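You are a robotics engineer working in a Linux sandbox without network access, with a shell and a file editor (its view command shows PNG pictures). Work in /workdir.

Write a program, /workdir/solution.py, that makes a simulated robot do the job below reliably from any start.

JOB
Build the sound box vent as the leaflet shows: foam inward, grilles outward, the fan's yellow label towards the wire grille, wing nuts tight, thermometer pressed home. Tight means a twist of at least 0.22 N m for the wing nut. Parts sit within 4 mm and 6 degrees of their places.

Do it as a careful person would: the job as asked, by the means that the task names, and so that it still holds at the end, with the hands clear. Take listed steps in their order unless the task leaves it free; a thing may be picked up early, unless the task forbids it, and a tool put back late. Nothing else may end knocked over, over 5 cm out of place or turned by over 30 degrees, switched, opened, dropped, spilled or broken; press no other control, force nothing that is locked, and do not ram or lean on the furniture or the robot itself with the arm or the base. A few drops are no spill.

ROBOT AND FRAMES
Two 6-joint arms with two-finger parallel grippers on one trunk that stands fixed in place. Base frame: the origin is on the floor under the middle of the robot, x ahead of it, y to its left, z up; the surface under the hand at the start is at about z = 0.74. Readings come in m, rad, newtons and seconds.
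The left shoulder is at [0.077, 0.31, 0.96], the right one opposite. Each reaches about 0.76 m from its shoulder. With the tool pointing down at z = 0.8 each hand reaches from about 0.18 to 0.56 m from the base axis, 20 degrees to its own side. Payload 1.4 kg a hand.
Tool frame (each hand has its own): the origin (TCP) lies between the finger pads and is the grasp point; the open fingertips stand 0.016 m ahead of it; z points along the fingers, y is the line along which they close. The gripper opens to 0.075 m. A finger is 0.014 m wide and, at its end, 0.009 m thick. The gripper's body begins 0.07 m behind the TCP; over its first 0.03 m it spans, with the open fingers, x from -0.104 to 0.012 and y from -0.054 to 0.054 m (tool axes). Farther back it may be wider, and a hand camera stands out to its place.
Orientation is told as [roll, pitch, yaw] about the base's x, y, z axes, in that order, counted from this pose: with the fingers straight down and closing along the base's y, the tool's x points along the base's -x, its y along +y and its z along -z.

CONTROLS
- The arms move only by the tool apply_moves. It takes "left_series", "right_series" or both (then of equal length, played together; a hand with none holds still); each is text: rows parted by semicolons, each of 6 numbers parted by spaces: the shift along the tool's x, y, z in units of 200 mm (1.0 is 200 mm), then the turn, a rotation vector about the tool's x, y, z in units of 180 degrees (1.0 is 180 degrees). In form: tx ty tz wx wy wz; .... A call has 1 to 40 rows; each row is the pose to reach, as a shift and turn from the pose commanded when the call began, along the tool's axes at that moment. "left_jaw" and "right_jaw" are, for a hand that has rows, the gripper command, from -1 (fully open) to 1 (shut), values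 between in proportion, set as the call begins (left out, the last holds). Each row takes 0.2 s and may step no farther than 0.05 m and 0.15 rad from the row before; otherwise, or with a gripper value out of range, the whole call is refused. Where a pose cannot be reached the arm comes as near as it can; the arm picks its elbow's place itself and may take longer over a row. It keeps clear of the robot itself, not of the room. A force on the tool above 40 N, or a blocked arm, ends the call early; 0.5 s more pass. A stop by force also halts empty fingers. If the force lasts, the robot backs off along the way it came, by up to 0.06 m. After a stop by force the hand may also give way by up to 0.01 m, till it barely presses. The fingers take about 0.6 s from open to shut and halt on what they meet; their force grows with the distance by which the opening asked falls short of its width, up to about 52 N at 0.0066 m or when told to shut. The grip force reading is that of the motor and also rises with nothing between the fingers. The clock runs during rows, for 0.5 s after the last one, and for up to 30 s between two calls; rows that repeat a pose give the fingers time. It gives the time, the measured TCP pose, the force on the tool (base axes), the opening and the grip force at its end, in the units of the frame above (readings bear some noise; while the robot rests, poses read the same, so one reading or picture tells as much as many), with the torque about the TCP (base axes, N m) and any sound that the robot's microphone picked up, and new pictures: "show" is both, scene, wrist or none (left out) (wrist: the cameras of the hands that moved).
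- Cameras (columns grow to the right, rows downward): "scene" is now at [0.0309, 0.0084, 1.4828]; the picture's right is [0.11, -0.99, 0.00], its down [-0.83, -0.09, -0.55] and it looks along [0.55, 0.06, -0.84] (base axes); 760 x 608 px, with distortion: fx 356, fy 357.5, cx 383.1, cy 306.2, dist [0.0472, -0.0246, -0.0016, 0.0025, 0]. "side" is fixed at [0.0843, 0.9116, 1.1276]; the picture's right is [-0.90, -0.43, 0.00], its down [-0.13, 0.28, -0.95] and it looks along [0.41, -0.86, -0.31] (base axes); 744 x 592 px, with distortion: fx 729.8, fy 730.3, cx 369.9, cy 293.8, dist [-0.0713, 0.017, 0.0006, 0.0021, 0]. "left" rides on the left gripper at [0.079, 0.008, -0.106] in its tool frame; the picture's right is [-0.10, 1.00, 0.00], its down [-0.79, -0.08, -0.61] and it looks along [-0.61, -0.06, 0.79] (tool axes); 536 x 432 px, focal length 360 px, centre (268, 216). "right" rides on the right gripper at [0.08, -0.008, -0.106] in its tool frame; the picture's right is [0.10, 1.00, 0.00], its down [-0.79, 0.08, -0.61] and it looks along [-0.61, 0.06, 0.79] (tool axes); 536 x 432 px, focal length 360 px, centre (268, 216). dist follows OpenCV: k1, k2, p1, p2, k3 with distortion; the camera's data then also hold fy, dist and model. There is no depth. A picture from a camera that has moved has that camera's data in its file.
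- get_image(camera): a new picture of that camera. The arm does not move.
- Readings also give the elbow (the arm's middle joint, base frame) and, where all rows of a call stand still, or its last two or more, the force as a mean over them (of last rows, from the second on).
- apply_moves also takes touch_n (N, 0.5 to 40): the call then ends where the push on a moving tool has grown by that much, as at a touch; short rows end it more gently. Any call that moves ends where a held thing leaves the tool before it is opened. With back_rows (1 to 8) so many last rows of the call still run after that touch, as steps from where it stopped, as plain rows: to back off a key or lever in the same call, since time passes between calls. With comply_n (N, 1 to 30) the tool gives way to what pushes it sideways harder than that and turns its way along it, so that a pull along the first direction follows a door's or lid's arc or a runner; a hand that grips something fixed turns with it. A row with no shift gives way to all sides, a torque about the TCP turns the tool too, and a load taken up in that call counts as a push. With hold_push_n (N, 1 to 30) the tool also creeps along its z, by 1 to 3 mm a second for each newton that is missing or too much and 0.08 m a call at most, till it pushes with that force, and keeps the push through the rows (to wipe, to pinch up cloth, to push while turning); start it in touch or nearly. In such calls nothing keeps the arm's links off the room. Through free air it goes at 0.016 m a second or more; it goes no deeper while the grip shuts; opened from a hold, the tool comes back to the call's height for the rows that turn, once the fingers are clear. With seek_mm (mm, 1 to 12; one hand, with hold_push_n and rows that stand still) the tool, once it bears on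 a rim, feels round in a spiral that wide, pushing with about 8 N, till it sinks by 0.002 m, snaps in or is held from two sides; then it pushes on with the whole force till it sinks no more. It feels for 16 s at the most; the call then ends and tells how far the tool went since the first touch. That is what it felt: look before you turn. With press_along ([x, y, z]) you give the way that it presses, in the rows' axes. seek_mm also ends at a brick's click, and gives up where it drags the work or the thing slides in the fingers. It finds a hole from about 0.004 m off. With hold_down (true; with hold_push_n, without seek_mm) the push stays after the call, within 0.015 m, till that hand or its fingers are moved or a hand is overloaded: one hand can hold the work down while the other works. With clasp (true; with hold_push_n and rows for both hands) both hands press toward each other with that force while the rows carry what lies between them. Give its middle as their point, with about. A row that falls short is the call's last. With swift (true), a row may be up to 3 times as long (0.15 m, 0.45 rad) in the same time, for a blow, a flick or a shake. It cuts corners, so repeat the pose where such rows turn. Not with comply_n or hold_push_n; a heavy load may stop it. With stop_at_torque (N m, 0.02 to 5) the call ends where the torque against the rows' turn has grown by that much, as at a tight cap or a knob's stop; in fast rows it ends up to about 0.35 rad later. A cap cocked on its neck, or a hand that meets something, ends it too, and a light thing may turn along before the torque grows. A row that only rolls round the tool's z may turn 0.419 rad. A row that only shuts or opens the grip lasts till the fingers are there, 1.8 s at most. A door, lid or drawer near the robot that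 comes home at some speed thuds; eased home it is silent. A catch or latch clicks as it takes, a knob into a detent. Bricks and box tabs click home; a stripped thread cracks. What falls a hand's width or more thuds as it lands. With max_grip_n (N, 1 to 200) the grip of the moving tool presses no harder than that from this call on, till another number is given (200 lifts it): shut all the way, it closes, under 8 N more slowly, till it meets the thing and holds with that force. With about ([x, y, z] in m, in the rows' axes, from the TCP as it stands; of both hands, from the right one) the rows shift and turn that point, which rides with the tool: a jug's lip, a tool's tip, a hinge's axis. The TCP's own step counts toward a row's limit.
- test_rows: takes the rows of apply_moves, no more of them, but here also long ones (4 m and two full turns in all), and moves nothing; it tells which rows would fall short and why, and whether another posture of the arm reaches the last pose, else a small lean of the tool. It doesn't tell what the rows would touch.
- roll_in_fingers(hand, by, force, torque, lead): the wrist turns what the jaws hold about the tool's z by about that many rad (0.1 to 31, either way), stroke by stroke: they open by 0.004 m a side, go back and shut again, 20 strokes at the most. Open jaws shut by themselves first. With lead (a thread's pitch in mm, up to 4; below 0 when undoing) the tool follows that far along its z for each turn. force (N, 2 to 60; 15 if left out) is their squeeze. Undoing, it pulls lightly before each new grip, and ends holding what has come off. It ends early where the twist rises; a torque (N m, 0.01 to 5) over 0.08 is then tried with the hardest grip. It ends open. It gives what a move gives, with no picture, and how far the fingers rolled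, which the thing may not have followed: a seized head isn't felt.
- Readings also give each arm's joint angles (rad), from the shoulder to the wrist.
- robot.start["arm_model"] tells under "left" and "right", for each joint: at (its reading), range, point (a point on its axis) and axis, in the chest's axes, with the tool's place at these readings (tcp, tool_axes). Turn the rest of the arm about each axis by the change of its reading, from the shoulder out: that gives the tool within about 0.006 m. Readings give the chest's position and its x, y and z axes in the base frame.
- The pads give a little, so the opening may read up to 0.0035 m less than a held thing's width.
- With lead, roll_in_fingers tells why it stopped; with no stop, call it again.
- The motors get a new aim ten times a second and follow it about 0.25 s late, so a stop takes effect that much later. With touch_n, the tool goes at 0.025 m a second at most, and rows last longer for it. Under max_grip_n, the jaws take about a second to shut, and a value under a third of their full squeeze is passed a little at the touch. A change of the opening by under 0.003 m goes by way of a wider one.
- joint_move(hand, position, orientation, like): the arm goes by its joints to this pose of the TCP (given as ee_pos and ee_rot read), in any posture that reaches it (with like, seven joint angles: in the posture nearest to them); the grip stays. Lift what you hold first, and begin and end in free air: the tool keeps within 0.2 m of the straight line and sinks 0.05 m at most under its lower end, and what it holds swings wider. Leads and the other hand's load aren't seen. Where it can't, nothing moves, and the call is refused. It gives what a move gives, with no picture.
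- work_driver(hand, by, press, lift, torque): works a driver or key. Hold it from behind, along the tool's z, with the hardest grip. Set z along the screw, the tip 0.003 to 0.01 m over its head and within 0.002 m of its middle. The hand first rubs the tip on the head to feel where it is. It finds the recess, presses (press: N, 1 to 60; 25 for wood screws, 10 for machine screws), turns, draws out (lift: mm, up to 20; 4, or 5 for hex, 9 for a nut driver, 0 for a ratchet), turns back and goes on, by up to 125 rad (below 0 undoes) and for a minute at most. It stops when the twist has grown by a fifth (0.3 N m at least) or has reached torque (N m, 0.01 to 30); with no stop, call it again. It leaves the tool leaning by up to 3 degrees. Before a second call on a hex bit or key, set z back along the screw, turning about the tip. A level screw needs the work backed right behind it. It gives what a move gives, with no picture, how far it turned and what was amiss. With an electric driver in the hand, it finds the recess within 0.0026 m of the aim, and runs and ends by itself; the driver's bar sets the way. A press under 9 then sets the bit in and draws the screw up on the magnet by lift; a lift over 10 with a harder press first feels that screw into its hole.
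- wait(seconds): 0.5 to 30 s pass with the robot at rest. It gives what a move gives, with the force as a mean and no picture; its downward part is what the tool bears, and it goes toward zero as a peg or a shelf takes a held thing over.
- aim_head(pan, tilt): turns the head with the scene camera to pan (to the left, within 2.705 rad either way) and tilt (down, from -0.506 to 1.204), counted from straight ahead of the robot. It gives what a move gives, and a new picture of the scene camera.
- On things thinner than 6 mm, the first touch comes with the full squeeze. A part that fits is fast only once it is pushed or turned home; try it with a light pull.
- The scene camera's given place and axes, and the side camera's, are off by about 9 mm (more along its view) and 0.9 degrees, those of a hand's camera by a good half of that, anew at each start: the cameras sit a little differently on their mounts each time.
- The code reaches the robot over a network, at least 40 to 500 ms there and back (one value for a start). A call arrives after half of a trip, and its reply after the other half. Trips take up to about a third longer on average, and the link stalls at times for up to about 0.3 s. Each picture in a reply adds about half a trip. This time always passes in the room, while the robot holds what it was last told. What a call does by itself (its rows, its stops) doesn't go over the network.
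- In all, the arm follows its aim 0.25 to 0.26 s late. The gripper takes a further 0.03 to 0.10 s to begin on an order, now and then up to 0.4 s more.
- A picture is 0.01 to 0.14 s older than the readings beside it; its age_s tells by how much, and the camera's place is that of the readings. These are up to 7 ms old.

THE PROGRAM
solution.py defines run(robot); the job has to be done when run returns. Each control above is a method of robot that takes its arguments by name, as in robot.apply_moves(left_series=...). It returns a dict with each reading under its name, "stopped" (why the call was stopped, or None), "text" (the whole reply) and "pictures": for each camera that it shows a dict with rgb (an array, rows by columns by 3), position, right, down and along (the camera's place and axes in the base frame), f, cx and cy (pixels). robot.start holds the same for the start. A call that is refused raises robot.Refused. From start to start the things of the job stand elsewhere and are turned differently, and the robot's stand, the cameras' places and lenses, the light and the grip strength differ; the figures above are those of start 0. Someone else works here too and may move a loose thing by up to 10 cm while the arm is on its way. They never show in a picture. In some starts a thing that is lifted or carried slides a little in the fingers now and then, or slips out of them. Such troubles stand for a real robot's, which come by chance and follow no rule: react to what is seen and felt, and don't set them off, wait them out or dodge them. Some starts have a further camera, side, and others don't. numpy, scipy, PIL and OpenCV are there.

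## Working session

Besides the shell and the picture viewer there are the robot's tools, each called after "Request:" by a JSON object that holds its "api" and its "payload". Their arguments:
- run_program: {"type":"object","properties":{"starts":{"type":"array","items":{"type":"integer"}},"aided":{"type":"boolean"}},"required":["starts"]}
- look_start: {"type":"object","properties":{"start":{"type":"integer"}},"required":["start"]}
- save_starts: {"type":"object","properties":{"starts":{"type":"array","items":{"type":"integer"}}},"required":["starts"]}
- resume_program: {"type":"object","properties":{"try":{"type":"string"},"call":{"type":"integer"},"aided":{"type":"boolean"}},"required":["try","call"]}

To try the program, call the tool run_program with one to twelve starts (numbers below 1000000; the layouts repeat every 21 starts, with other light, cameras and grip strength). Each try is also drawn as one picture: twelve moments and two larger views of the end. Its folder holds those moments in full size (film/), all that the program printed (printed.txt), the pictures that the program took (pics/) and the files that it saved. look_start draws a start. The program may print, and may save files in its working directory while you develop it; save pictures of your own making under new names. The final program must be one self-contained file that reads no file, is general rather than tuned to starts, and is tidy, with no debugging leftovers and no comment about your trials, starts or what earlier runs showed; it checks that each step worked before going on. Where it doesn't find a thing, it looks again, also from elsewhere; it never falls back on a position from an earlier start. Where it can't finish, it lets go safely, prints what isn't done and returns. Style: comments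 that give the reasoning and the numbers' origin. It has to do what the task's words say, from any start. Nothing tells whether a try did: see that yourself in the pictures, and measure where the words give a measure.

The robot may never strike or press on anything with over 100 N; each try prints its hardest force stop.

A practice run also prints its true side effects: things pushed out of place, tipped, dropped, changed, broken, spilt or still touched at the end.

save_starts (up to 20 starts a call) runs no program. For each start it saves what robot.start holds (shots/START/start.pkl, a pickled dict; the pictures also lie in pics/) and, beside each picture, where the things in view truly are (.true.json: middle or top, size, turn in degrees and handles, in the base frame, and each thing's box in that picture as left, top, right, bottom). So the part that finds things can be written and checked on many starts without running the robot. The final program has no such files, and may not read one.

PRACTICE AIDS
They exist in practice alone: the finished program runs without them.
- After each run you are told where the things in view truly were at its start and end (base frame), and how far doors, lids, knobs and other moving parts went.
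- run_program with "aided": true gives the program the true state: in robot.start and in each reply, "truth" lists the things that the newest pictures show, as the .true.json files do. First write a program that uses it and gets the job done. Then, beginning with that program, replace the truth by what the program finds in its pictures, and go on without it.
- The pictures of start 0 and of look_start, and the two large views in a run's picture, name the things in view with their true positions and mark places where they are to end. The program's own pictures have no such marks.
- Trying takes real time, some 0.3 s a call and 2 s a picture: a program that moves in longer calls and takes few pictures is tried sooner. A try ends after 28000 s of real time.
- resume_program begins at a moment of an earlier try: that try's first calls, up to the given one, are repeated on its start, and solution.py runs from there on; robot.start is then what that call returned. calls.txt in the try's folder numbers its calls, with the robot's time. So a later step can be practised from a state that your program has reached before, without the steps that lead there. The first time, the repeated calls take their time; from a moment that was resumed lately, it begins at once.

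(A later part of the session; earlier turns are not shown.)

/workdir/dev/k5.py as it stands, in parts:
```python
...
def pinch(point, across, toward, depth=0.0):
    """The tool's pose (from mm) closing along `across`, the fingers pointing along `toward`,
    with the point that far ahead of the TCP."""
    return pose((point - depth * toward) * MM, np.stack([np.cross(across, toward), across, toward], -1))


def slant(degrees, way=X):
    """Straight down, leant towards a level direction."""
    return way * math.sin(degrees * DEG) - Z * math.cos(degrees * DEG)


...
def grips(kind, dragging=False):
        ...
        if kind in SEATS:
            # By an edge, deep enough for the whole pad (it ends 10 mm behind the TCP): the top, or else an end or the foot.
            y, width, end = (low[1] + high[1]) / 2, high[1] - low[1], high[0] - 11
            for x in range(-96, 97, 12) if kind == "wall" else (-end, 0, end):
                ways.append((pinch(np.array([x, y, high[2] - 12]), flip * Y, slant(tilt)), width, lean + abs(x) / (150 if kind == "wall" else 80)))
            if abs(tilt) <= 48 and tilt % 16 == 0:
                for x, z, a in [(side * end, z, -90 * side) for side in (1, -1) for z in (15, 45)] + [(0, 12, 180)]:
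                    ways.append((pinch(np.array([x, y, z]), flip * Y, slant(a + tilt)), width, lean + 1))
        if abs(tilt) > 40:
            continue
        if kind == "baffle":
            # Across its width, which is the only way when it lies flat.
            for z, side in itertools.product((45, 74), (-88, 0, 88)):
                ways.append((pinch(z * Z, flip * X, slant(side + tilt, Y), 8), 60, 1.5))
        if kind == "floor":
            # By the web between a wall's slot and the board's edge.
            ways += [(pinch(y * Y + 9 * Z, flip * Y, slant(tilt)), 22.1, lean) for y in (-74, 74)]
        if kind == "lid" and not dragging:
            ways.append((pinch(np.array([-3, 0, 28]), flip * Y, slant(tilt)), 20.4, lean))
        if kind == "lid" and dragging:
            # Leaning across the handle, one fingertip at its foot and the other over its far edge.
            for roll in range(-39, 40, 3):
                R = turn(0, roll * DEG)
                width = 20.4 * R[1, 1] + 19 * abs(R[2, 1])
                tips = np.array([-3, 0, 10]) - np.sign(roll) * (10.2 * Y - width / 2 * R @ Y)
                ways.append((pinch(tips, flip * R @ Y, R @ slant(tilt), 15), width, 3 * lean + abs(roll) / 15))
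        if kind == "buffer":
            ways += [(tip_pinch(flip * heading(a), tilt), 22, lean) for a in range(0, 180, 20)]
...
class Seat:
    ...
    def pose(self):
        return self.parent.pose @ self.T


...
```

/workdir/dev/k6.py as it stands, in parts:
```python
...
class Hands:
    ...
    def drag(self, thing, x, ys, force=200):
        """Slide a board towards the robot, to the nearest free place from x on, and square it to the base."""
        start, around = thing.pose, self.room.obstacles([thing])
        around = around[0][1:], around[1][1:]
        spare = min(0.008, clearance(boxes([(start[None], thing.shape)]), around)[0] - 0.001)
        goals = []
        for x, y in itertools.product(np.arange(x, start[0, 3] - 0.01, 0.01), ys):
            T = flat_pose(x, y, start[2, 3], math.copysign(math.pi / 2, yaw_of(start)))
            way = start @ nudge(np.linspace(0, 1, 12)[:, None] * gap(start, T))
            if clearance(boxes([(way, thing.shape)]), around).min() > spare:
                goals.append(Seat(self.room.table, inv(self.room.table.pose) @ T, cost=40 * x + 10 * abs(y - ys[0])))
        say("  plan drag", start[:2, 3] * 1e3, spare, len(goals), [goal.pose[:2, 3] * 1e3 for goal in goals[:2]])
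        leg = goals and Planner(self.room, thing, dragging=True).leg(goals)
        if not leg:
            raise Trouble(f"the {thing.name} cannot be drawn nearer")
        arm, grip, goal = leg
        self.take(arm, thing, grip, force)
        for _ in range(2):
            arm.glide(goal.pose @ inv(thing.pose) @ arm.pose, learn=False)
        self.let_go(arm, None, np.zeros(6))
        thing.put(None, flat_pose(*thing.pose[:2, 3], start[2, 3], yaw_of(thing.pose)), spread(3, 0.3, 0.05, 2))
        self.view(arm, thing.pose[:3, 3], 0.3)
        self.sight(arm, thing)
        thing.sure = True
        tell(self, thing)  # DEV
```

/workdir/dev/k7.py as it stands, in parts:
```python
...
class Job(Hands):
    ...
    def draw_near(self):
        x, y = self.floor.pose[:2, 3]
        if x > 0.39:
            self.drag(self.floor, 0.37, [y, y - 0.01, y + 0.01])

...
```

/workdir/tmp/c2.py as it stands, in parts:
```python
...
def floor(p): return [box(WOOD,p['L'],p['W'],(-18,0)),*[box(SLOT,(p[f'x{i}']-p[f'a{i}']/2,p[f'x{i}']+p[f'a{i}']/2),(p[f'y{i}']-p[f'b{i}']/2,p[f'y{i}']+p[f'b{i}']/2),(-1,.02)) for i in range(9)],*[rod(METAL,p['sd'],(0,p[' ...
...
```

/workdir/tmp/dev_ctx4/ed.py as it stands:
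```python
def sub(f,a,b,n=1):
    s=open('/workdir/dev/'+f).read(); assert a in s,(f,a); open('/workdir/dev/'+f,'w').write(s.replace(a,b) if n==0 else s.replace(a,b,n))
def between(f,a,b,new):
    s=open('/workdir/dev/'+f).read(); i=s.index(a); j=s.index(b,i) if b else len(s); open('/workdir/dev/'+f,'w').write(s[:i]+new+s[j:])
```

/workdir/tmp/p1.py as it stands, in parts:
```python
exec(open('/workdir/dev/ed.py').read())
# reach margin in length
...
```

```bash
cd /workdir; cat > tmp/p2.py <<'EOF'
exec(open('/workdir/dev/ed.py').read())
sub('k5.py','''        if abs(tilt) > 40:
            continue
''','''        if kind == "lid" and not dragging and abs(tilt) <= 48:
            ways.append((pinch(np.array([-3, 0, 28]), flip * Y, slant(tilt)), 20.4, lean))
        if abs(tilt) > 40:
            continue
''')
sub('k5.py','''        if kind == "lid" and not dragging:
            ways.append((pinch(np.array([-3, 0, 28]), flip * Y, slant(tilt)), 20.4, lean))
''','')
sub('k7.py','''        if x > 0.39:
            self.drag(self.floor, 0.37, [y, y - 0.01, y + 0.01])''','''        if x + 0.16 * abs(self.floor.pose[0, 0]) > 0.39:
            self.drag(self.floor, 0.36, [y, y - 0.01, y + 0.01])''')
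sub('k6.py','np.arange(x, start[0, 3] - 0.01, 0.01)','np.arange(min(x, start[0, 3]), start[0, 3] + 0.001, 0.01)')
EOF
python tmp/p2.py; export OMP_NUM_THREADS=1 OPENBLAS_NUM_THREADS=1; ./mockall.sh 1 1 3 13 14; ./mk.sh; ls runs
```

```text
1 floL bafL bafL bafL fanR fanR filL louL louL griL walL walL walL lidL lidL bufR bufR bufR bufR bufL nutR nutR nutR nutL nutR nutL theR theR [] calls 409 rows 4459 cpu 40
3 bafL bafL bafL fanR filL louL louL griL walL walL lidL bufR bufR bufR bufL bufR bufL nutR nutR nutR nutL nutR nutL theR [] calls 374 rows 4134 cpu 23
13 floR bafL bafL bafL fanR filL louL louR griL walL walL walR lidR bufR bufR bufR bufR nutR nutR nutR nutR nutL [(21, 'no way for the thermometer')] calls 340 rows 3793 cpu 38
14 bafL bafL bafL fanR filL louL louR griL walL walL walL lidR lidR bufR bufR bufR bufR nutR nutR nutR nutR nutL theR [] calls 359 rows 4015 cpu 25
003_start20
004_start0
005_start0
006_start13
006_start3
007_start4
008_start42
008_start43
008_start44
008_start45
008_start46
008_start47
008_start48
008_start49
008_start50
008_start51
008_start52
009_start47
010_start42
010_start47
011_start47
012_start47
013_start49
014_start45
014_start49
015_start42
016_start24
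016_start34
017_start24
018_start24
018_start34
019_start63
019_start64
019_start65
019_start68
019_start70
019_start71
019_start76
019_start82
020_start45
020_start55
```

Request:
{"api": "run_program", "payload": {"starts": [85,87], "aided": true}}

```text
start 85: the program ran to its end; ended at 558 s after 176 calls; force stops 0; side effects: sv baffle1 is still touched; picture: runs/021_start85/film.png
truly, at the start (base frame, m): vent floor middle [0.434, 0.05, 0.807], turned -88.0 degrees; side wall middle [0.566, 0.445, 0.797], turned -7.0 degrees; side wall middle [0.559, 0.391, 0.797], turned -7.0 degrees; foam baffle middle [0.448, 0.343, 0.797], turned -7.0 degrees; foam baffle middle [0.552, 0.331, 0.797], turned -7.0 degrees; foam baffle middle [0.595, 0.533, 0.788], turned 147.0 degrees; louvre panel middle [0.428, 0.287, 0.797], turned -7.0 degrees; wire grille panel middle [0.663, 0.259, 0.797], turned -7.0 degrees; blue dust filter middle [0.546, 0.274, 0.797], turned -7.0 degrees; cooling fan middle [0.58, -0.193, 0.818], turned 165.0 degrees; vent lid middle [0.64, 0.05, 0.755], turned -90.0 degrees; rubber buffer middle [0.417, -0.174, 0.782], turned -88.0 degrees; rubber buffer middle [0.419, -0.229, 0.782], turned -88.0 degrees; rubber buffer middle [0.421, -0.284, 0.782], turned -88.0 degrees; rubber buffer middle [0.423, -0.339, 0.782], turned -88.0 degrees; wing nut middle [0.477, -0.172, 0.787], turned 2.0 degrees
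truly, at the end (base frame, m): vent floor middle [0.369, 0.05, 0.807], turned -89.0 degrees; side wall middle [0.566, 0.446, 0.797], turned -7.0 degrees; side wall middle [0.559, 0.391, 0.797], turned -7.0 degrees; foam baffle middle [0.384, 0.003, 0.795], turned 1.0 degrees; foam baffle middle [0.366, 0.601, 0.772], turned -67.0 degrees; foam baffle middle [0.595, 0.533, 0.788], turned 147.0 degrees; louvre panel middle [0.428, 0.287, 0.797], turned -7.0 degrees; wire grille panel middle [0.663, 0.259, 0.797], turned -7.0 degrees; blue dust filter middle [0.546, 0.274, 0.797], turned -7.0 degrees; cooling fan middle [0.581, -0.192, 0.818], turned 166.0 degrees; vent lid middle [0.64, 0.05, 0.755], turned -90.0 degrees; rubber buffer middle [0.417, -0.174, 0.782], turned -88.0 degrees; rubber buffer middle [0.419, -0.229, 0.782], turned -88.0 degrees; rubber buffer middle [0.421, -0.284, 0.782], turned -88.0 degrees; rubber buffer middle [0.423, -0.339, 0.782], turned -88.0 degrees; wing nut middle [0.477, -0.172, 0.787], turned 2.0 degrees

start 87: the program ran to its end; ended at 455 s after 130 calls; force stops 0; side effects: sv baffle2 is still touched; picture: runs/021_start87/film.png
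truly, at the start (base frame, m): vent floor middle [0.385, 0.1, 0.807], turned -90.0 degrees; side wall middle [0.479, 0.474, 0.797], turned 0.0 degrees; side wall middle [0.479, 0.419, 0.797], turned 0.0 degrees; foam baffle middle [0.374, 0.359, 0.797], turned 0.0 degrees; foam baffle middle [0.479, 0.359, 0.797], turned 0.0 degrees; foam baffle middle [0.371, 0.603, 0.788], turned 18.0 degrees; louvre panel middle [0.361, 0.301, 0.797], turned 0.0 degrees; wire grille panel middle [0.597, 0.3, 0.797], turned 0.0 degrees; blue dust filter middle [0.479, 0.302, 0.797], turned 0.0 degrees; cooling fan middle [0.439, -0.204, 0.818], turned -77.0 degrees; vent lid middle [0.59, 0.1, 0.755], turned -90.0 degrees; rubber buffer middle [0.321, -0.121, 0.782], turned -90.0 degrees; rubber buffer middle [0.321, -0.176, 0.782], turned -90.0 degrees; rubber buffer middle [0.32, -0.231, 0.782], turned -90.0 degrees; rubber buffer middle [0.32, -0.286, 0.782], turned -90.0 degrees; wing nut middle [0.381, -0.121, 0.787], turned 0.0 degrees
truly, at the end (base frame, m): vent floor middle [0.35, 0.098, 0.807], turned -90.0 degrees; side wall middle [0.479, 0.474, 0.797], turned 0.0 degrees; side wall middle [0.479, 0.419, 0.797], turned 0.0 degrees; foam baffle middle [0.364, 0.05, 0.795], turned 0.0 degrees; foam baffle middle [0.336, 0.1, 0.795], turned -1.0 degrees; foam baffle middle [0.318, 0.645, 0.779], turned 148.0 degrees; louvre panel middle [0.361, 0.301, 0.797], turned 0.0 degrees; wire grille panel middle [0.597, 0.3, 0.797], turned 0.0 degrees; blue dust filter middle [0.479, 0.302, 0.797], turned 0.0 degrees; cooling fan middle [0.439, -0.204, 0.818], turned -77.0 degrees; vent lid middle [0.59, 0.1, 0.755], turned -90.0 degrees; rubber buffer middle [0.321, -0.121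, 0.782], turned -90.0 degrees; rubber buffer middle [0.321, -0.176, 0.782], turned -90.0 degrees; rubber buffer middle [0.32, -0.231, 0.782], turned -90.0 degrees; rubber buffer middle [0.32, -0.286, 0.782], turned -90.0 degrees; wing nut middle [0.381, -0.121, 0.787], turned 0.0 degrees
```

```bash
cd /workdir; cut -c1-200 runs/021_start85/out.txt | sed -n '/== step 3/,$p' | grep -v "^      @" | head -120
```

```text
== step 3 (baffle 2) call 26 cpu 43.60 t 85.00
   glance left 0.21 0.58 [1.3 -4.6 -3.6] [0.3 0.5 0.3]
   find baffle True 0.46 (0.17 9289.90 9519.62) (0.91 0.96 0.50 0.54) 6339 [453.5 340.9 797.1] [0.0 0.0 1.0] 172.30
   glance left 0.24 0.58 [-1.8 0.3 0.5] [0.2 0.2 -0.5]
   find baffle True 0.57 (0.27 7321.53 10296.70) (1.07 1.00 0.73 0.60) 5475 [453.4 340.8 797.2] [0.0 0.0 1.0] -7.66
   glance left 0.23 0.56 [2.2 -1.8 -1.9] [0.1 0.0 0.4]
   find baffle True 0.59 (0.20 10042.84 9803.50) (1.06 1.09 0.64 0.73) 6027 [453.3 340.8 797.2] [0.0 0.0 1.0] 172.35
   find baffle False -0.35 (0.25 -168.12 364.83) (-0.60 -0.72 -0.25 -0.97 -0.05 -0.57) 3094 [552.1 341.5 805.8] [-0.0 0.0 1.0] 33.49
   glance left 0.19 0.61 [-1.8 1.1 -2.5] [-0.0 -0.2 -0.2]
   find baffle True 0.47 (0.35 1056.33 5686.07) (0.93 0.97 0.60 -0.04) 7011 [453.7 341.0 797.1] [-0.0 0.0 1.0] -7.69
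   glance left 0.18 0.60 [-0.9 -1.4 -1.1] [0.3 0.5 -0.2]
   find baffle True 0.79 (0.31 7848.70 8446.02) (1.28 1.29 0.51 0.38) 6339 [453.7 340.9 797.1] [-0.0 0.0 1.0] 172.31
   glance left 0.15 0.53 [3.1 -2.1 -2.2] [0.4 0.4 0.2]
   find baffle True 0.81 (0.29 10385.00 9703.49) (1.26 1.31 0.96 1.01) 6603 [453.5 341.1 797.1] [-0.0 0.0 1.0] 172.32
   truth baffle [448.0 343.0 797.0] -7.00 0 belief off [5.5 -1.9 0.1]
  plan baffle ((left [0.0 0.0 75.0] [-0.1 -0.0 -1.0] 2)) 2.51 2 0
   glance left 0.19 0.51 [-2.4 -1.5 -1.1] [0.1 0.1 0.3]
   confirm baffle 1 0.41 9639.49 0.75 [-0.3 -0.0 -0.1] [-0.1 0.3 -0.1]
   confirm baffle 4 0.41 9626.31 0.75 [-0.4 -0.0 -0.3] [-0.2 0.3 -0.1]
   width 0.0197 0.021 grip off [0.0 0.5 -0.0] [0.1 -0.0 -0.0]
   glance left 0.21 0.73 [0.9 3.2 2.2] [-0.5 0.1 0.3]
   confirm baffle 1 0.52 14943.01 0.86 [0.6 0.3 -1.2] [0.1 -0.2 -0.1]
   confirm baffle 4 0.52 14885.08 0.86 [0.5 0.4 -1.3] [0.1 -0.2 -0.2]
   aim [1.8 -2.6 1.9] [0.4 -0.2 -0.0]
   aim [1.3 -2.3 -0.3] [0.1 -0.2 0.1]
   aim [1.5 -2.3 1.7] [0.2 -0.2 -0.1]
   down 1.61 [-2.6 -0.2 3.8] [-0.0 7.2 -0.2] [-0.4 -0.6 0.7]
   down -1.39 [-0.5 1.1 -0.9] [0.1 1.5 0.2] [-2.3 2.8 0.3]
   down -2.68 [-1.3 0.4 -2.6] [0.2 0.4 -0.2] [-3.6 2.9 -1.2]
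   glance left 0.19 0.78 [0.4 0.1 1.5] [-0.5 0.0 0.1]
   confirm baffle 1 0.48 9748.15 0.74 [0.1 -0.3 -2.9] [-0.1 -0.2 -0.0]
   confirm baffle 4 0.47 9746.70 0.74 [0.1 -0.3 -3.0] [-0.1 -0.2 -0.0]
   lies [0.1 -0.3 -2.9] [-0.1 -0.2 -0.0]
   truth baffle [384.0 3.0 795.0] 1.00 0 belief off [-0.7 -2.1 -1.2]
== step 4 (baffle 1) call 64 cpu 75.84 t 179.30
   glance left 0.18 0.70 [-0.8 -5.5 -2.9] [0.5 0.4 -0.2]
   find baffle True 1.23 (0.32 12670.09 8169.63) (1.70 1.73 1.31 1.31) 6055 [559.1 327.4 797.2] [-0.0 0.0 1.0] 172.53
   glance left 0.18 0.67 [0.4 -0.8 -0.1] [-0.1 0.1 0.1]
   find baffle True 0.97 (0.26 12484.39 9265.23) (1.45 1.47 0.91 0.62) 5863 [558.7 327.0 797.2] [-0.0 0.0 1.0] -7.52
   glance left 0.16 0.69 [0.1 -0.8 -1.1] [0.3 0.0 0.1]
   find baffle True 1.09 (0.29 13115.12 9121.05) (1.59 1.56 1.15 0.54) 5959 [558.5 326.9 797.3] [-0.0 0.0 1.0] 172.50
   find baffle False -0.40 (0.22 -229.60 714.53) (-0.25 -0.10 -0.73 -1.20 -1.02 -1.03) 2326 [595.2 517.3 789.4] [0.0 0.0 1.0] -65.28
   loosened after 0.46 0.46
   glance left 0.19 0.46 [-2.4 -0.1 -2.0] [0.2 0.3 -0.0]
   find baffle True -0.03879 (0.29 -926.93 4332.45) (0.46 0.36 -0.13 0) 1350 [557.5 326.6 797.3] [-0.0 0.0 1.0] -7.57
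   find baffle False -0.72 (0.16 -325.72 610.41) (-0.42 -0.77 -0.60 -0.44 -0.87 -0.64) 2278 [584.8 510.7 788.4] [-0.0 0.0 1.0] 145.45
   find baffle False 1.16 (0.62 -72.74 741.11) (1.66 -0.37 -0.58 -0.54 -0.55 -0.63) 2231 [602.1 526.3 788.7] [-0.0 0.0 1.0] 138.89
   glance left 0.31 0.55 [-1.0 -0.9 -0.9] [0.3 0.3 -0.3]
   find baffle False -0.86 (0 0.65 60.24) (-2.02 -2.74 -1.62 -0.86) 984 [655.3 548.1 763.2] [-1.0 0.3 -0.0] 68.61
   glance left 0.21 0.64 [-1.0 -0.3 1.0] [0.2 0.6 0.2]
   find baffle False -2.11 (0.00773 -8445.89 5455.07) (-1.61 -2.32 -2.25 -2.22) 482 [654.7 318.9 795.5] [-0.2 -0.1 1.0] -2.86
   glance left 0.25 0.68 [1.4 3.2 -1.7] [-0.1 0.3 -0.2]
   find baffle False -1.46 (0.07439 -291.25 367.29) (-1.95 -2.11 -1.37 -1.16) 1898 [449.3 73.7 811.9] [-0.1 0.0 1.0] -116.42
   glance left 0.15 0.55 [-0.9 -0.4 -0.3] [0.1 0.3 -0.1]
   find baffle False -0.58 (0.10 -1581.02 8427.12) (-0.88 -0.51 -0.51 -0.28) 1058 [510.8 303.0 814.2] [0.1 0.1 1.0] 1.36
   loosened after 0.40 0.40
   glance left 0.24 0.40 [1.5 -3.2 -1.1] [0.4 0.6 0.3]
   find baffle False -0.56 (0.0943 -222.58 1346.05) (-0.38 -0.62 -0.26 -0.44) 1344 [611.8 603.4 795.2] [-0.0 0.1 1.0] 67.31
   glance left 0.11 0.77 [-0.9 1.2 0.9] [-0.3 0.3 0.2]
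   find baffle False -0.12 (0.023 3068.10 4126.72) (0.18 -0.19 -0.53 -0.34) 672 [771.3 127.1 790.7] [0.0 0.1 1.0] -13.50
   glance left 0.24 0.51 [1.0 -3.2 0.5] [0.6 0.6 0.2]
   find baffle False -0.60 (0.12 -464.83 1860.16) (-0.33 -0.41 -0.30 -0.58) 1824 [659.0 605.0 790.2] [0.1 0.1 1.0] -130.51
   glance left 0.26 0.69 [1.7 1.6 -0.3] [-0.3 0.2 -0.2]
   find baffle False -0.91 (0.09454 -1101.64 2063.69) (-0.61 -0.97 -1.28 -0.97) 1554 [418.5 -4.1 810.7] [-0.0 0.1 1.0] -77.48
   loosened after 0.39 0.39
   glance left 0.30 0.39 [2.0 -2.1 -2.2] [0.4 0.6 0.2]
   find baffle False 0.39 (0.39 -242.52 1765.36) (0.18 -1.18 0.39 -1.56) 1152 [487.1 590.9 791.8] [0.4 0.0 -0.9] 89.51
   glance right 0.19 0.65 [0.2 -1.5 -1.3] [0.2 0.5 0.1]
   find baffle False -0.05264 (0.29 -2506.38 10821.70) (-0.09 -0.05 -0.15 -0.64) 2208 [582.6 -180.6 823.0] [0.1 0.1 -1.0] 162.13
   glance right 0.21 0.67 [-0.7 1.3 -0.6] [0.1 0.1 -0.4]
   find baffle False -0.18 (0.07055 1499.91 3309.68) (-0.15 -0.45 -0.67 0.12) 3072 [650.3 -155.1 793.8] [0.1 -0.1 1.0] -111.84
   glance right 0.21 0.68 [0.8 -1.1 0.3] [0.2 0.3 0.3]
   find baffle True -0.07499 (0.20 -125.57 121.50) (0.08 0.37 -0.43 0.43) 1548 [424.4 47.9 796.5] [0.0 -0.0 1.0] 90.34
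   glance right 0.31 0.71 [-3.3 0.7 -0.8] [-0.2 -0.6 -0.3]
   find baffle False 1.11 (0.58 -1131.87 8315.75) (0.32 1.41 0.39 0.18) 4464 [561.3 -216.1 834.3] [0.0 0.0 1.0] 165.97
   glance right 0.16 0.67 [2.5 -0.5 -0.2] [0.0 0.3 0.3]
   find baffle False 0.41 (0.37 808.44 15034.90) (0.83 0.91 0.36 0.34) 3553 [555.9 -217.1 831.2] [-0.0 -0.1 1.0] 162.63
   truth baffle [384.0 3.0 795.0] 1.00 0 belief off [171.9 -220.1 36.2]
  plan baffle ((right [0.0 5.1 80.1] [-0.0 -0.6 -0.8] 2)) 4.21 2 0
   glance right 0.28 0.72 [-1.0 -1.3 -1.7] [0.2 0.0 -0.0]
   confirm baffle 1 0.26 22574.20 0.68 [3.4 -0.6 0.0] [0.1 0.0 -0.1]
   confirm baffle 4 0.41 21877.97 0.72 [-7.0 -0.5 -0.0] [0.2 -0.7 0.7]
   glance right 0.28 0.73 [-1.4 1.8 1.0] [-0.3 0.0 -0.1]
   confirm baffle 1 0.45 19137.51 0.75 [-0.1 -3.2 -0.5] [0.2 -0.4 0.9]
   confirm baffle 4 0.45 18604.23 0.74 [0.8 -5.0 -1.5] [0.2 -0.8 1.7]
   width 0 0.06 grip off [3.5 1.0 0.8] [-0.0 0.1 0.5]
  TROUBLE the fingers did not get the baffle 115
   glance right 0.27 0.68 [-0.6 0.0 1.8] [-0.2 -0.2 -0.1]
   find baffle False 0.31 (0.38 -1814.76 13078.84) (0.81 -0.05 0.14 0.72) 2881 [562.5 -212.1 831.3] [-0.0 -0.0 1.0] 170.52
   find baffle True 1.28 (0.60 221.42 668.91) (1.67 1.78 1.12 1.07 1.44 1.16) 4584 [556.7 325.9 797.4] [0.0 0.0 1.0] 172.35
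   glance left 0.18 0.70 [-0.9 -1.3 -0.7] [-0.0 0.2 0.1]
   find baffle True 1.19 (0.39 5498.11 4348.24) (1.69 1.55 1.13 1.49) 5671 [556.6 325.9 797.4] [0.0 0.0 1.0] -7.65
   glance left 0.20 0.71 [1.2 -1.1 -0.9] [0.1 0.1 -0.0]
   find baffle True 1.50 (0.44 13027.03 8736.64) (2.00 1.64 1.29 1.21) 6631 [556.7 325.8 797.4] [0.0 0.0 1.0] -7.66
   truth baffle [552.0 331.0 797.0] -7.00 0 belief off [4.7 -5.2 0.4]
  plan baffle ((left [0.0 0.0 75.0] [0.5 0.0 -0.8] 1)) 3.06 2 0
   glance left 0.23 0.52 [-0.5 -1.0 -0.5] [0.1 0.4 -0.1]
   confirm baffle 1 0.46 9701.60 0.81 [-0.4 -0.1 -0.2] [0.2 0.0 0.2]
   confirm baffle 4 0.45 9618.61 0.81 [0.3 -0.3 -0.7] [0.1 -0.1 0.2]
   width 0.0201 0.021 grip off [-0.1 0.3 0.4] [-0.2 -0.1 -0.1]
   !! 134 stopped stopped in row 9 (left hand): the held thing left the tool; the commanded pose is now the measured one
  TROUBLE stopped in row 9 (left hand): the held thing left the tool; the commanded pose is now the measured one 134
   find rack False 3.04 (0.70 31559.89 14980.66) (3.54 1.48 1.09 1.26) 2017 [560.9 354.6 749.4] [0.0 0.0 1.0] -7.60
   find tray False 2.84 (0.63 19808.12 8964.81) (3.34 2.94 1.78 1.97 2.00 3.13 1.99) 12913 [489.8 -259.7 758.8] [0.0 0.0 1.0] 1.22
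   find floor False 3.24 (0.80 20611.71 10443.47) (3.74 2.83 1.19 1.84 3.02) 8497 [368.0 47.0 806.3] [0.0 -0.0 1.0] -89.67
   find lid False 3.56 (0.82 13758.10 5848.27) (4.06 3.83 2.58 2.60 4.02) 11521 [639.0 42.6 754.1] [-0.0 -0.0 1.0] -90.95
   glance left 0.16 0.61 [-0.3 -1.1 -0.4] [-0.1 0.2 0.0]
   find baffle False 0.36 (0.30 1250.52 3377.90) (0.36 -0.90 -0.46 -0.11) 2983 [636.1 321.2 788.6] [1.0 -0.2 0.0] -4.60
   find baffle False 1.23 (0.52 294.31 549.33) (1.24 1.53 1.23 1.27 -0.31 0.39) 5256 [603.7 302.9 806.4] [0.0 -0.0 1.0] -20.15
   glance left 0.19 0.68 [-1.3 -1.3 -0.7] [0.0 0.3 0.1]
   find baffle False 0.64 (0.33 4021.48 6587.28) (0.64 0.47 0.25 -0.54) 4805 [633.0 320.4 789.5] [1.0 -0.2 -0.0] -173.03
   glance left 0.24 0.71 [2.0 -1.5 0.5] [-0.1 0.3 0.1]
   find baffle False 0.48 (0.30 4079.77 7523.43) (0.98 0.23 0.75 -0.35) 4709 [633.4 320.5 789.3] [1.0 -0.2 -0.0] -163.93
   truth baffle [628.0 327.0 790.0] 90.00 90 belief off [5.4 -6.5 -0.7]
  plan baffle ((left [-19.0 0.0 45.0] [0.8 0.0 0.5] 110) (left [-19.0 0.0 75.0] [0.6 0.0 -0.8] 13) (left [19.0 0.0 75.0] [0.3 0.0 -1.0] 1)) 16.40 9 0
   glance left 0.28 0.52 [-1.0 0.7 1.3] [0.3 0.2 -0.0]
   confirm baffle 1 0.53 15688.17 0.86 [1.2 0.4 0.9] [2.0 -0.8 0.3]
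   confirm baffle 4 0.56 15715.67 0.86 [1.5 0.4 1.2] [1.9 -1.0 0.5]
   width 0.0199 0.021 grip off [-3.5 0.9 -0.3] [-0.1 -0.5 0.3]
   loosened after 0 0
```

```bash
cd /workdir; ls runs/021_start85/ | grep snap | tr '\n' ' '; cat dev/see.py; sed -n '/== step 3/,$p' runs/021_start85/out.txt | head -30 | grep "@"; cut -c1-200 runs/021_start85/out.txt | sed -n '/== step 3/,$p' | grep -v "^      @" | sed -n '121,200p'
```

```text
snap_006.pkl snap_008.pkl snap_011.pkl snap_013.pkl snap_015.pkl snap_026.pkl snap_029.pkl snap_031.pkl snap_033.pkl snap_037.pkl snap_039.pkl snap_041.pkl snap_043.pkl snap_051.pkl snap_064.pkl snap_066.pkl snap_068.pkl snap_070.pkl snap_074.pkl snap_079.pkl snap_081.pkl snap_083.pkl snap_085.pkl snap_087.pkl snap_089.pkl snap_091.pkl snap_093.pkl snap_095.pkl snap_098.pkl snap_100.pkl snap_102.pkl snap_104.pkl snap_106.pkl snap_108.pkl snap_110.pkl snap_119.pkl snap_123.pkl snap_125.pkl snap_127.pkl snap_139.pkl snap_143.pkl snap_145.pkl snap_147.pkl snap_156.pkl snap_161.pkl snap_166.pkl snap_171.pkl snap_176.pkl # see.py run scale cols n[:x0,y0,x1,y1] ...  overlays of snapshots
exec(open('/workdir/dev/lib.py').read())
ims=[];sc=float(sys.argv[2])
for a in sys.argv[4:]:
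    p=a.split(':'); r=sys.argv[1]
    if '/' in p[0]: r,p[0]=p[0].split('/')
    job,pic,arm=load_snap(r,int(p[0])); im=draw(job.world,pic,job.room.at_rest()+(arm.fingers if arm else []),sc)
    if arm: im=flip(im)
    if len(p)>1: x0,y0,x1,y1=[int(int(v)*sc) for v in p[1].split(',')]; im=im[y0:y1,x0:x1].copy()
    cv2.putText(im,p[0],(4,16),0,.6,(0,0,255),2); ims.append(im)
sheet(ims,int(sys.argv[3]),'/workdir/tmp/a.png')
      @29
      @31
      @33
      @37
      @39
      @41
      @43
      @51
   glance left 0.39 0 [0.0 0.0 0.0] [0.0 0.0 0.0]
   confirm baffle 1 0.71 23643.43 0.93 [-2.1 -0.0 0.4] [-0.1 -0.2 0.1]
  TROUBLE the place does not show 156
   find rack False 3.09 (0.73 33347.75 15559.39) (3.59 1.45 0.96 1.70) 2017 [560.8 354.6 749.4] [-0.0 0.0 1.0] -7.62
   find tray False 2.85 (0.63 19858.35 8894.38) (3.35 2.94 1.92 1.84 2.12 3.13 2.22) 13057 [489.7 -259.8 758.7] [0.0 0.0 1.0] 1.22
   find floor False 3.24 (0.80 20685.39 10444.02) (3.74 2.82 1.73 1.76 3.02) 8497 [367.9 47.0 806.3] [0.0 -0.0 1.0] -89.66
   find lid False 3.61 (0.84 13769.42 5848.94) (4.11 3.84 2.65 2.47 4.03) 11521 [638.9 42.6 754.1] [-0.0 -0.0 1.0] -90.95
  plan baffle ((left [-18.8 0.0 47.5] [0.8 -0.0 0.5] 110) (left [-19.0 0.0 75.0] [0.7 0.0 -0.7] 15) (left [-19.0 0.0 75.0] [0.3 0.0 -1.0] 1)) 10.96 9 0
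   loosened after 0 0
   glance left 0.37 0 [0.0 0.0 0.0] [0.0 0.0 0.0]
   confirm baffle 1 0.66 21608.38 0.91 [4.6 0.2 0.3] [0.1 -1.1 -0.1]
  TROUBLE the place does not show 161
   find rack False 3.15 (0.73 33337.15 15710.07) (3.65 1.47 1.03 1.77) 2017 [560.8 354.6 749.4] [0.0 0.0 1.0] -7.61
   find tray False 2.83 (0.63 19629.29 8884.11) (3.33 2.94 1.76 1.81 1.96 3.13 2.20) 12961 [489.6 -259.8 758.9] [0.0 -0.0 1.0] 1.20
   find floor False 3.24 (0.80 20680.78 10430.99) (3.74 2.81 1.72 0.35 3.02) 8497 [367.8 47.0 806.3] [0.0 -0.0 1.0] -89.68
   find lid False 3.59 (0.83 13758.64 5846.88) (4.09 3.84 2.64 2.60 4.04) 11521 [639.0 42.6 754.0] [-0.0 -0.0 1.0] -90.95
  plan baffle ((left [-22.5 -0.1 47.7] [0.9 0.0 0.5] 110) (left [-19.0 0.0 45.0] [0.7 0.0 -0.7] 15) (left [-19.0 0.0 75.0] [0.3 0.0 -1.0] 1)) 12.16 9 0
   loosened after 0 0
   glance left 0.42 0 [0.0 0.0 0.0] [0.0 0.0 0.0]
   confirm baffle 1 0.70 21614.15 0.93 [1.0 -0.1 0.2] [-0.0 -0.5 0.0]
  TROUBLE the place does not show 166
   find rack False 3.10 (0.73 32781.35 15574.95) (3.60 1.00 1.01 0.47) 1969 [560.6 354.5 749.5] [0.0 0.0 1.0] -7.63
   find tray False 2.85 (0.64 19776.79 8938.90) (3.35 2.96 1.82 1.85 2.02 3.15 2.22) 13153 [489.6 -259.8 758.9] [0.0 -0.0 1.0] 1.22
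   find floor False 3.19 (0.79 20588.26 10446.76) (3.69 2.77 1.25 0.99 2.95) 8497 [367.8 47.0 806.2] [0.0 -0.0 1.0] -89.66
   find lid False 3.59 (0.83 13766.98 5850.34) (4.09 3.83 2.61 2.61 4.03) 11521 [638.8 42.6 754.1] [-0.0 -0.0 1.0] -90.94
  plan baffle ((left [-23.0 -0.1 47.7] [0.9 -0.0 0.5] 110) (left [0.0 0.0 75.0] [0.8 0.0 -0.6] 19) (left [19.0 0.0 75.0] [0.1 0.0 -1.0] 1)) 12.23 9 0
   loosened after 0 0
   glance left 0.32 0 [0.0 0.0 0.0] [0.0 0.0 0.0]
   confirm baffle 1 0.63 21204.64 0.93 [3.7 0.1 1.1] [0.1 -2.1 -0.0]
  TROUBLE the place does not show 171
   find rack False 3.06 (0.73 33330.33 15639.06) (3.56 1.44 1.14 1.00) 2161 [560.8 354.6 749.4] [0.0 0.0 1.0] -7.62
   find tray False 2.86 (0.63 19774.18 8847.36) (3.36 2.94 1.83 1.80 2.10 3.13 2.23) 13009 [489.7 -259.7 758.9] [0.0 0.0 1.0] 1.22
   find floor False 3.24 (0.80 20667.65 10436.05) (3.74 2.82 1.24 1.22 3.01) 8497 [367.9 47.0 806.3] [0.0 -0.0 1.0] -89.66
   find lid False 3.58 (0.83 13761.35 5849.08) (4.08 3.81 2.59 2.08 4.02) 11521 [638.9 42.6 754.1] [-0.0 -0.0 1.0] -90.94
  plan baffle ((left [-25.0 -0.1 47.6] [0.9 0.0 0.5] 110) (left [0.0 0.0 75.0] [0.7 0.0 -0.7] 13) (left [19.0 0.0 75.0] [0.1 0.0 -1.0] 1)) 11.83 9 0
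   loosened after 0 0
   glance left 0.38 0 [0.0 0.0 0.0] [0.0 0.0 0.0]
   confirm baffle 1 0.66 20981.52 0.92 [0.6 -0.1 0.4] [-0.0 -0.3 0.0]
  TROUBLE the place does not show 176
Traceback (most recent call last):
  File "solution.py", line 2093, in run
    R.cap = R.t + STEP_CAP; step()
                            ~~~~^^
  File "solution.py", line 1920, in panel
    self.bring(self.room.things[kind][k], self.seats(kind, k, kind in ("baffle", "filter")))
    ~~~~~~~~~~^^^^^^^^^^^^^^^^^^^^^^^^^^^^^^^^^^^^^^^^^^^^^^^^^^^^^^^^^^^^^^^^^^^^^^^^^^^^^^
  File "solution.py", line 1804, in bring
    self.put(arm, seat)
    ~~~~~~~~^^^^^^^^^^^
  File "solution.py", line 1678, in put
    self.lower(arm, seat, self.other(arm) if thing.name in ("lid", "thermometer") and seat.depth else None)
    ~~~~~~~~~~^^^^^^^^^^^^^^^^^^^^^^^^^^^^^^^^^^^^^^^^^^^^^^^^^^^^^^^^^^^^^^^^^^^^^^^^^^^^^^^^^^^^^^^^^^^^^
  File "solution.py", line 1632, in lower
    raise Trouble("the place does not show")
<run_path>.Trouble: the place does not show
```

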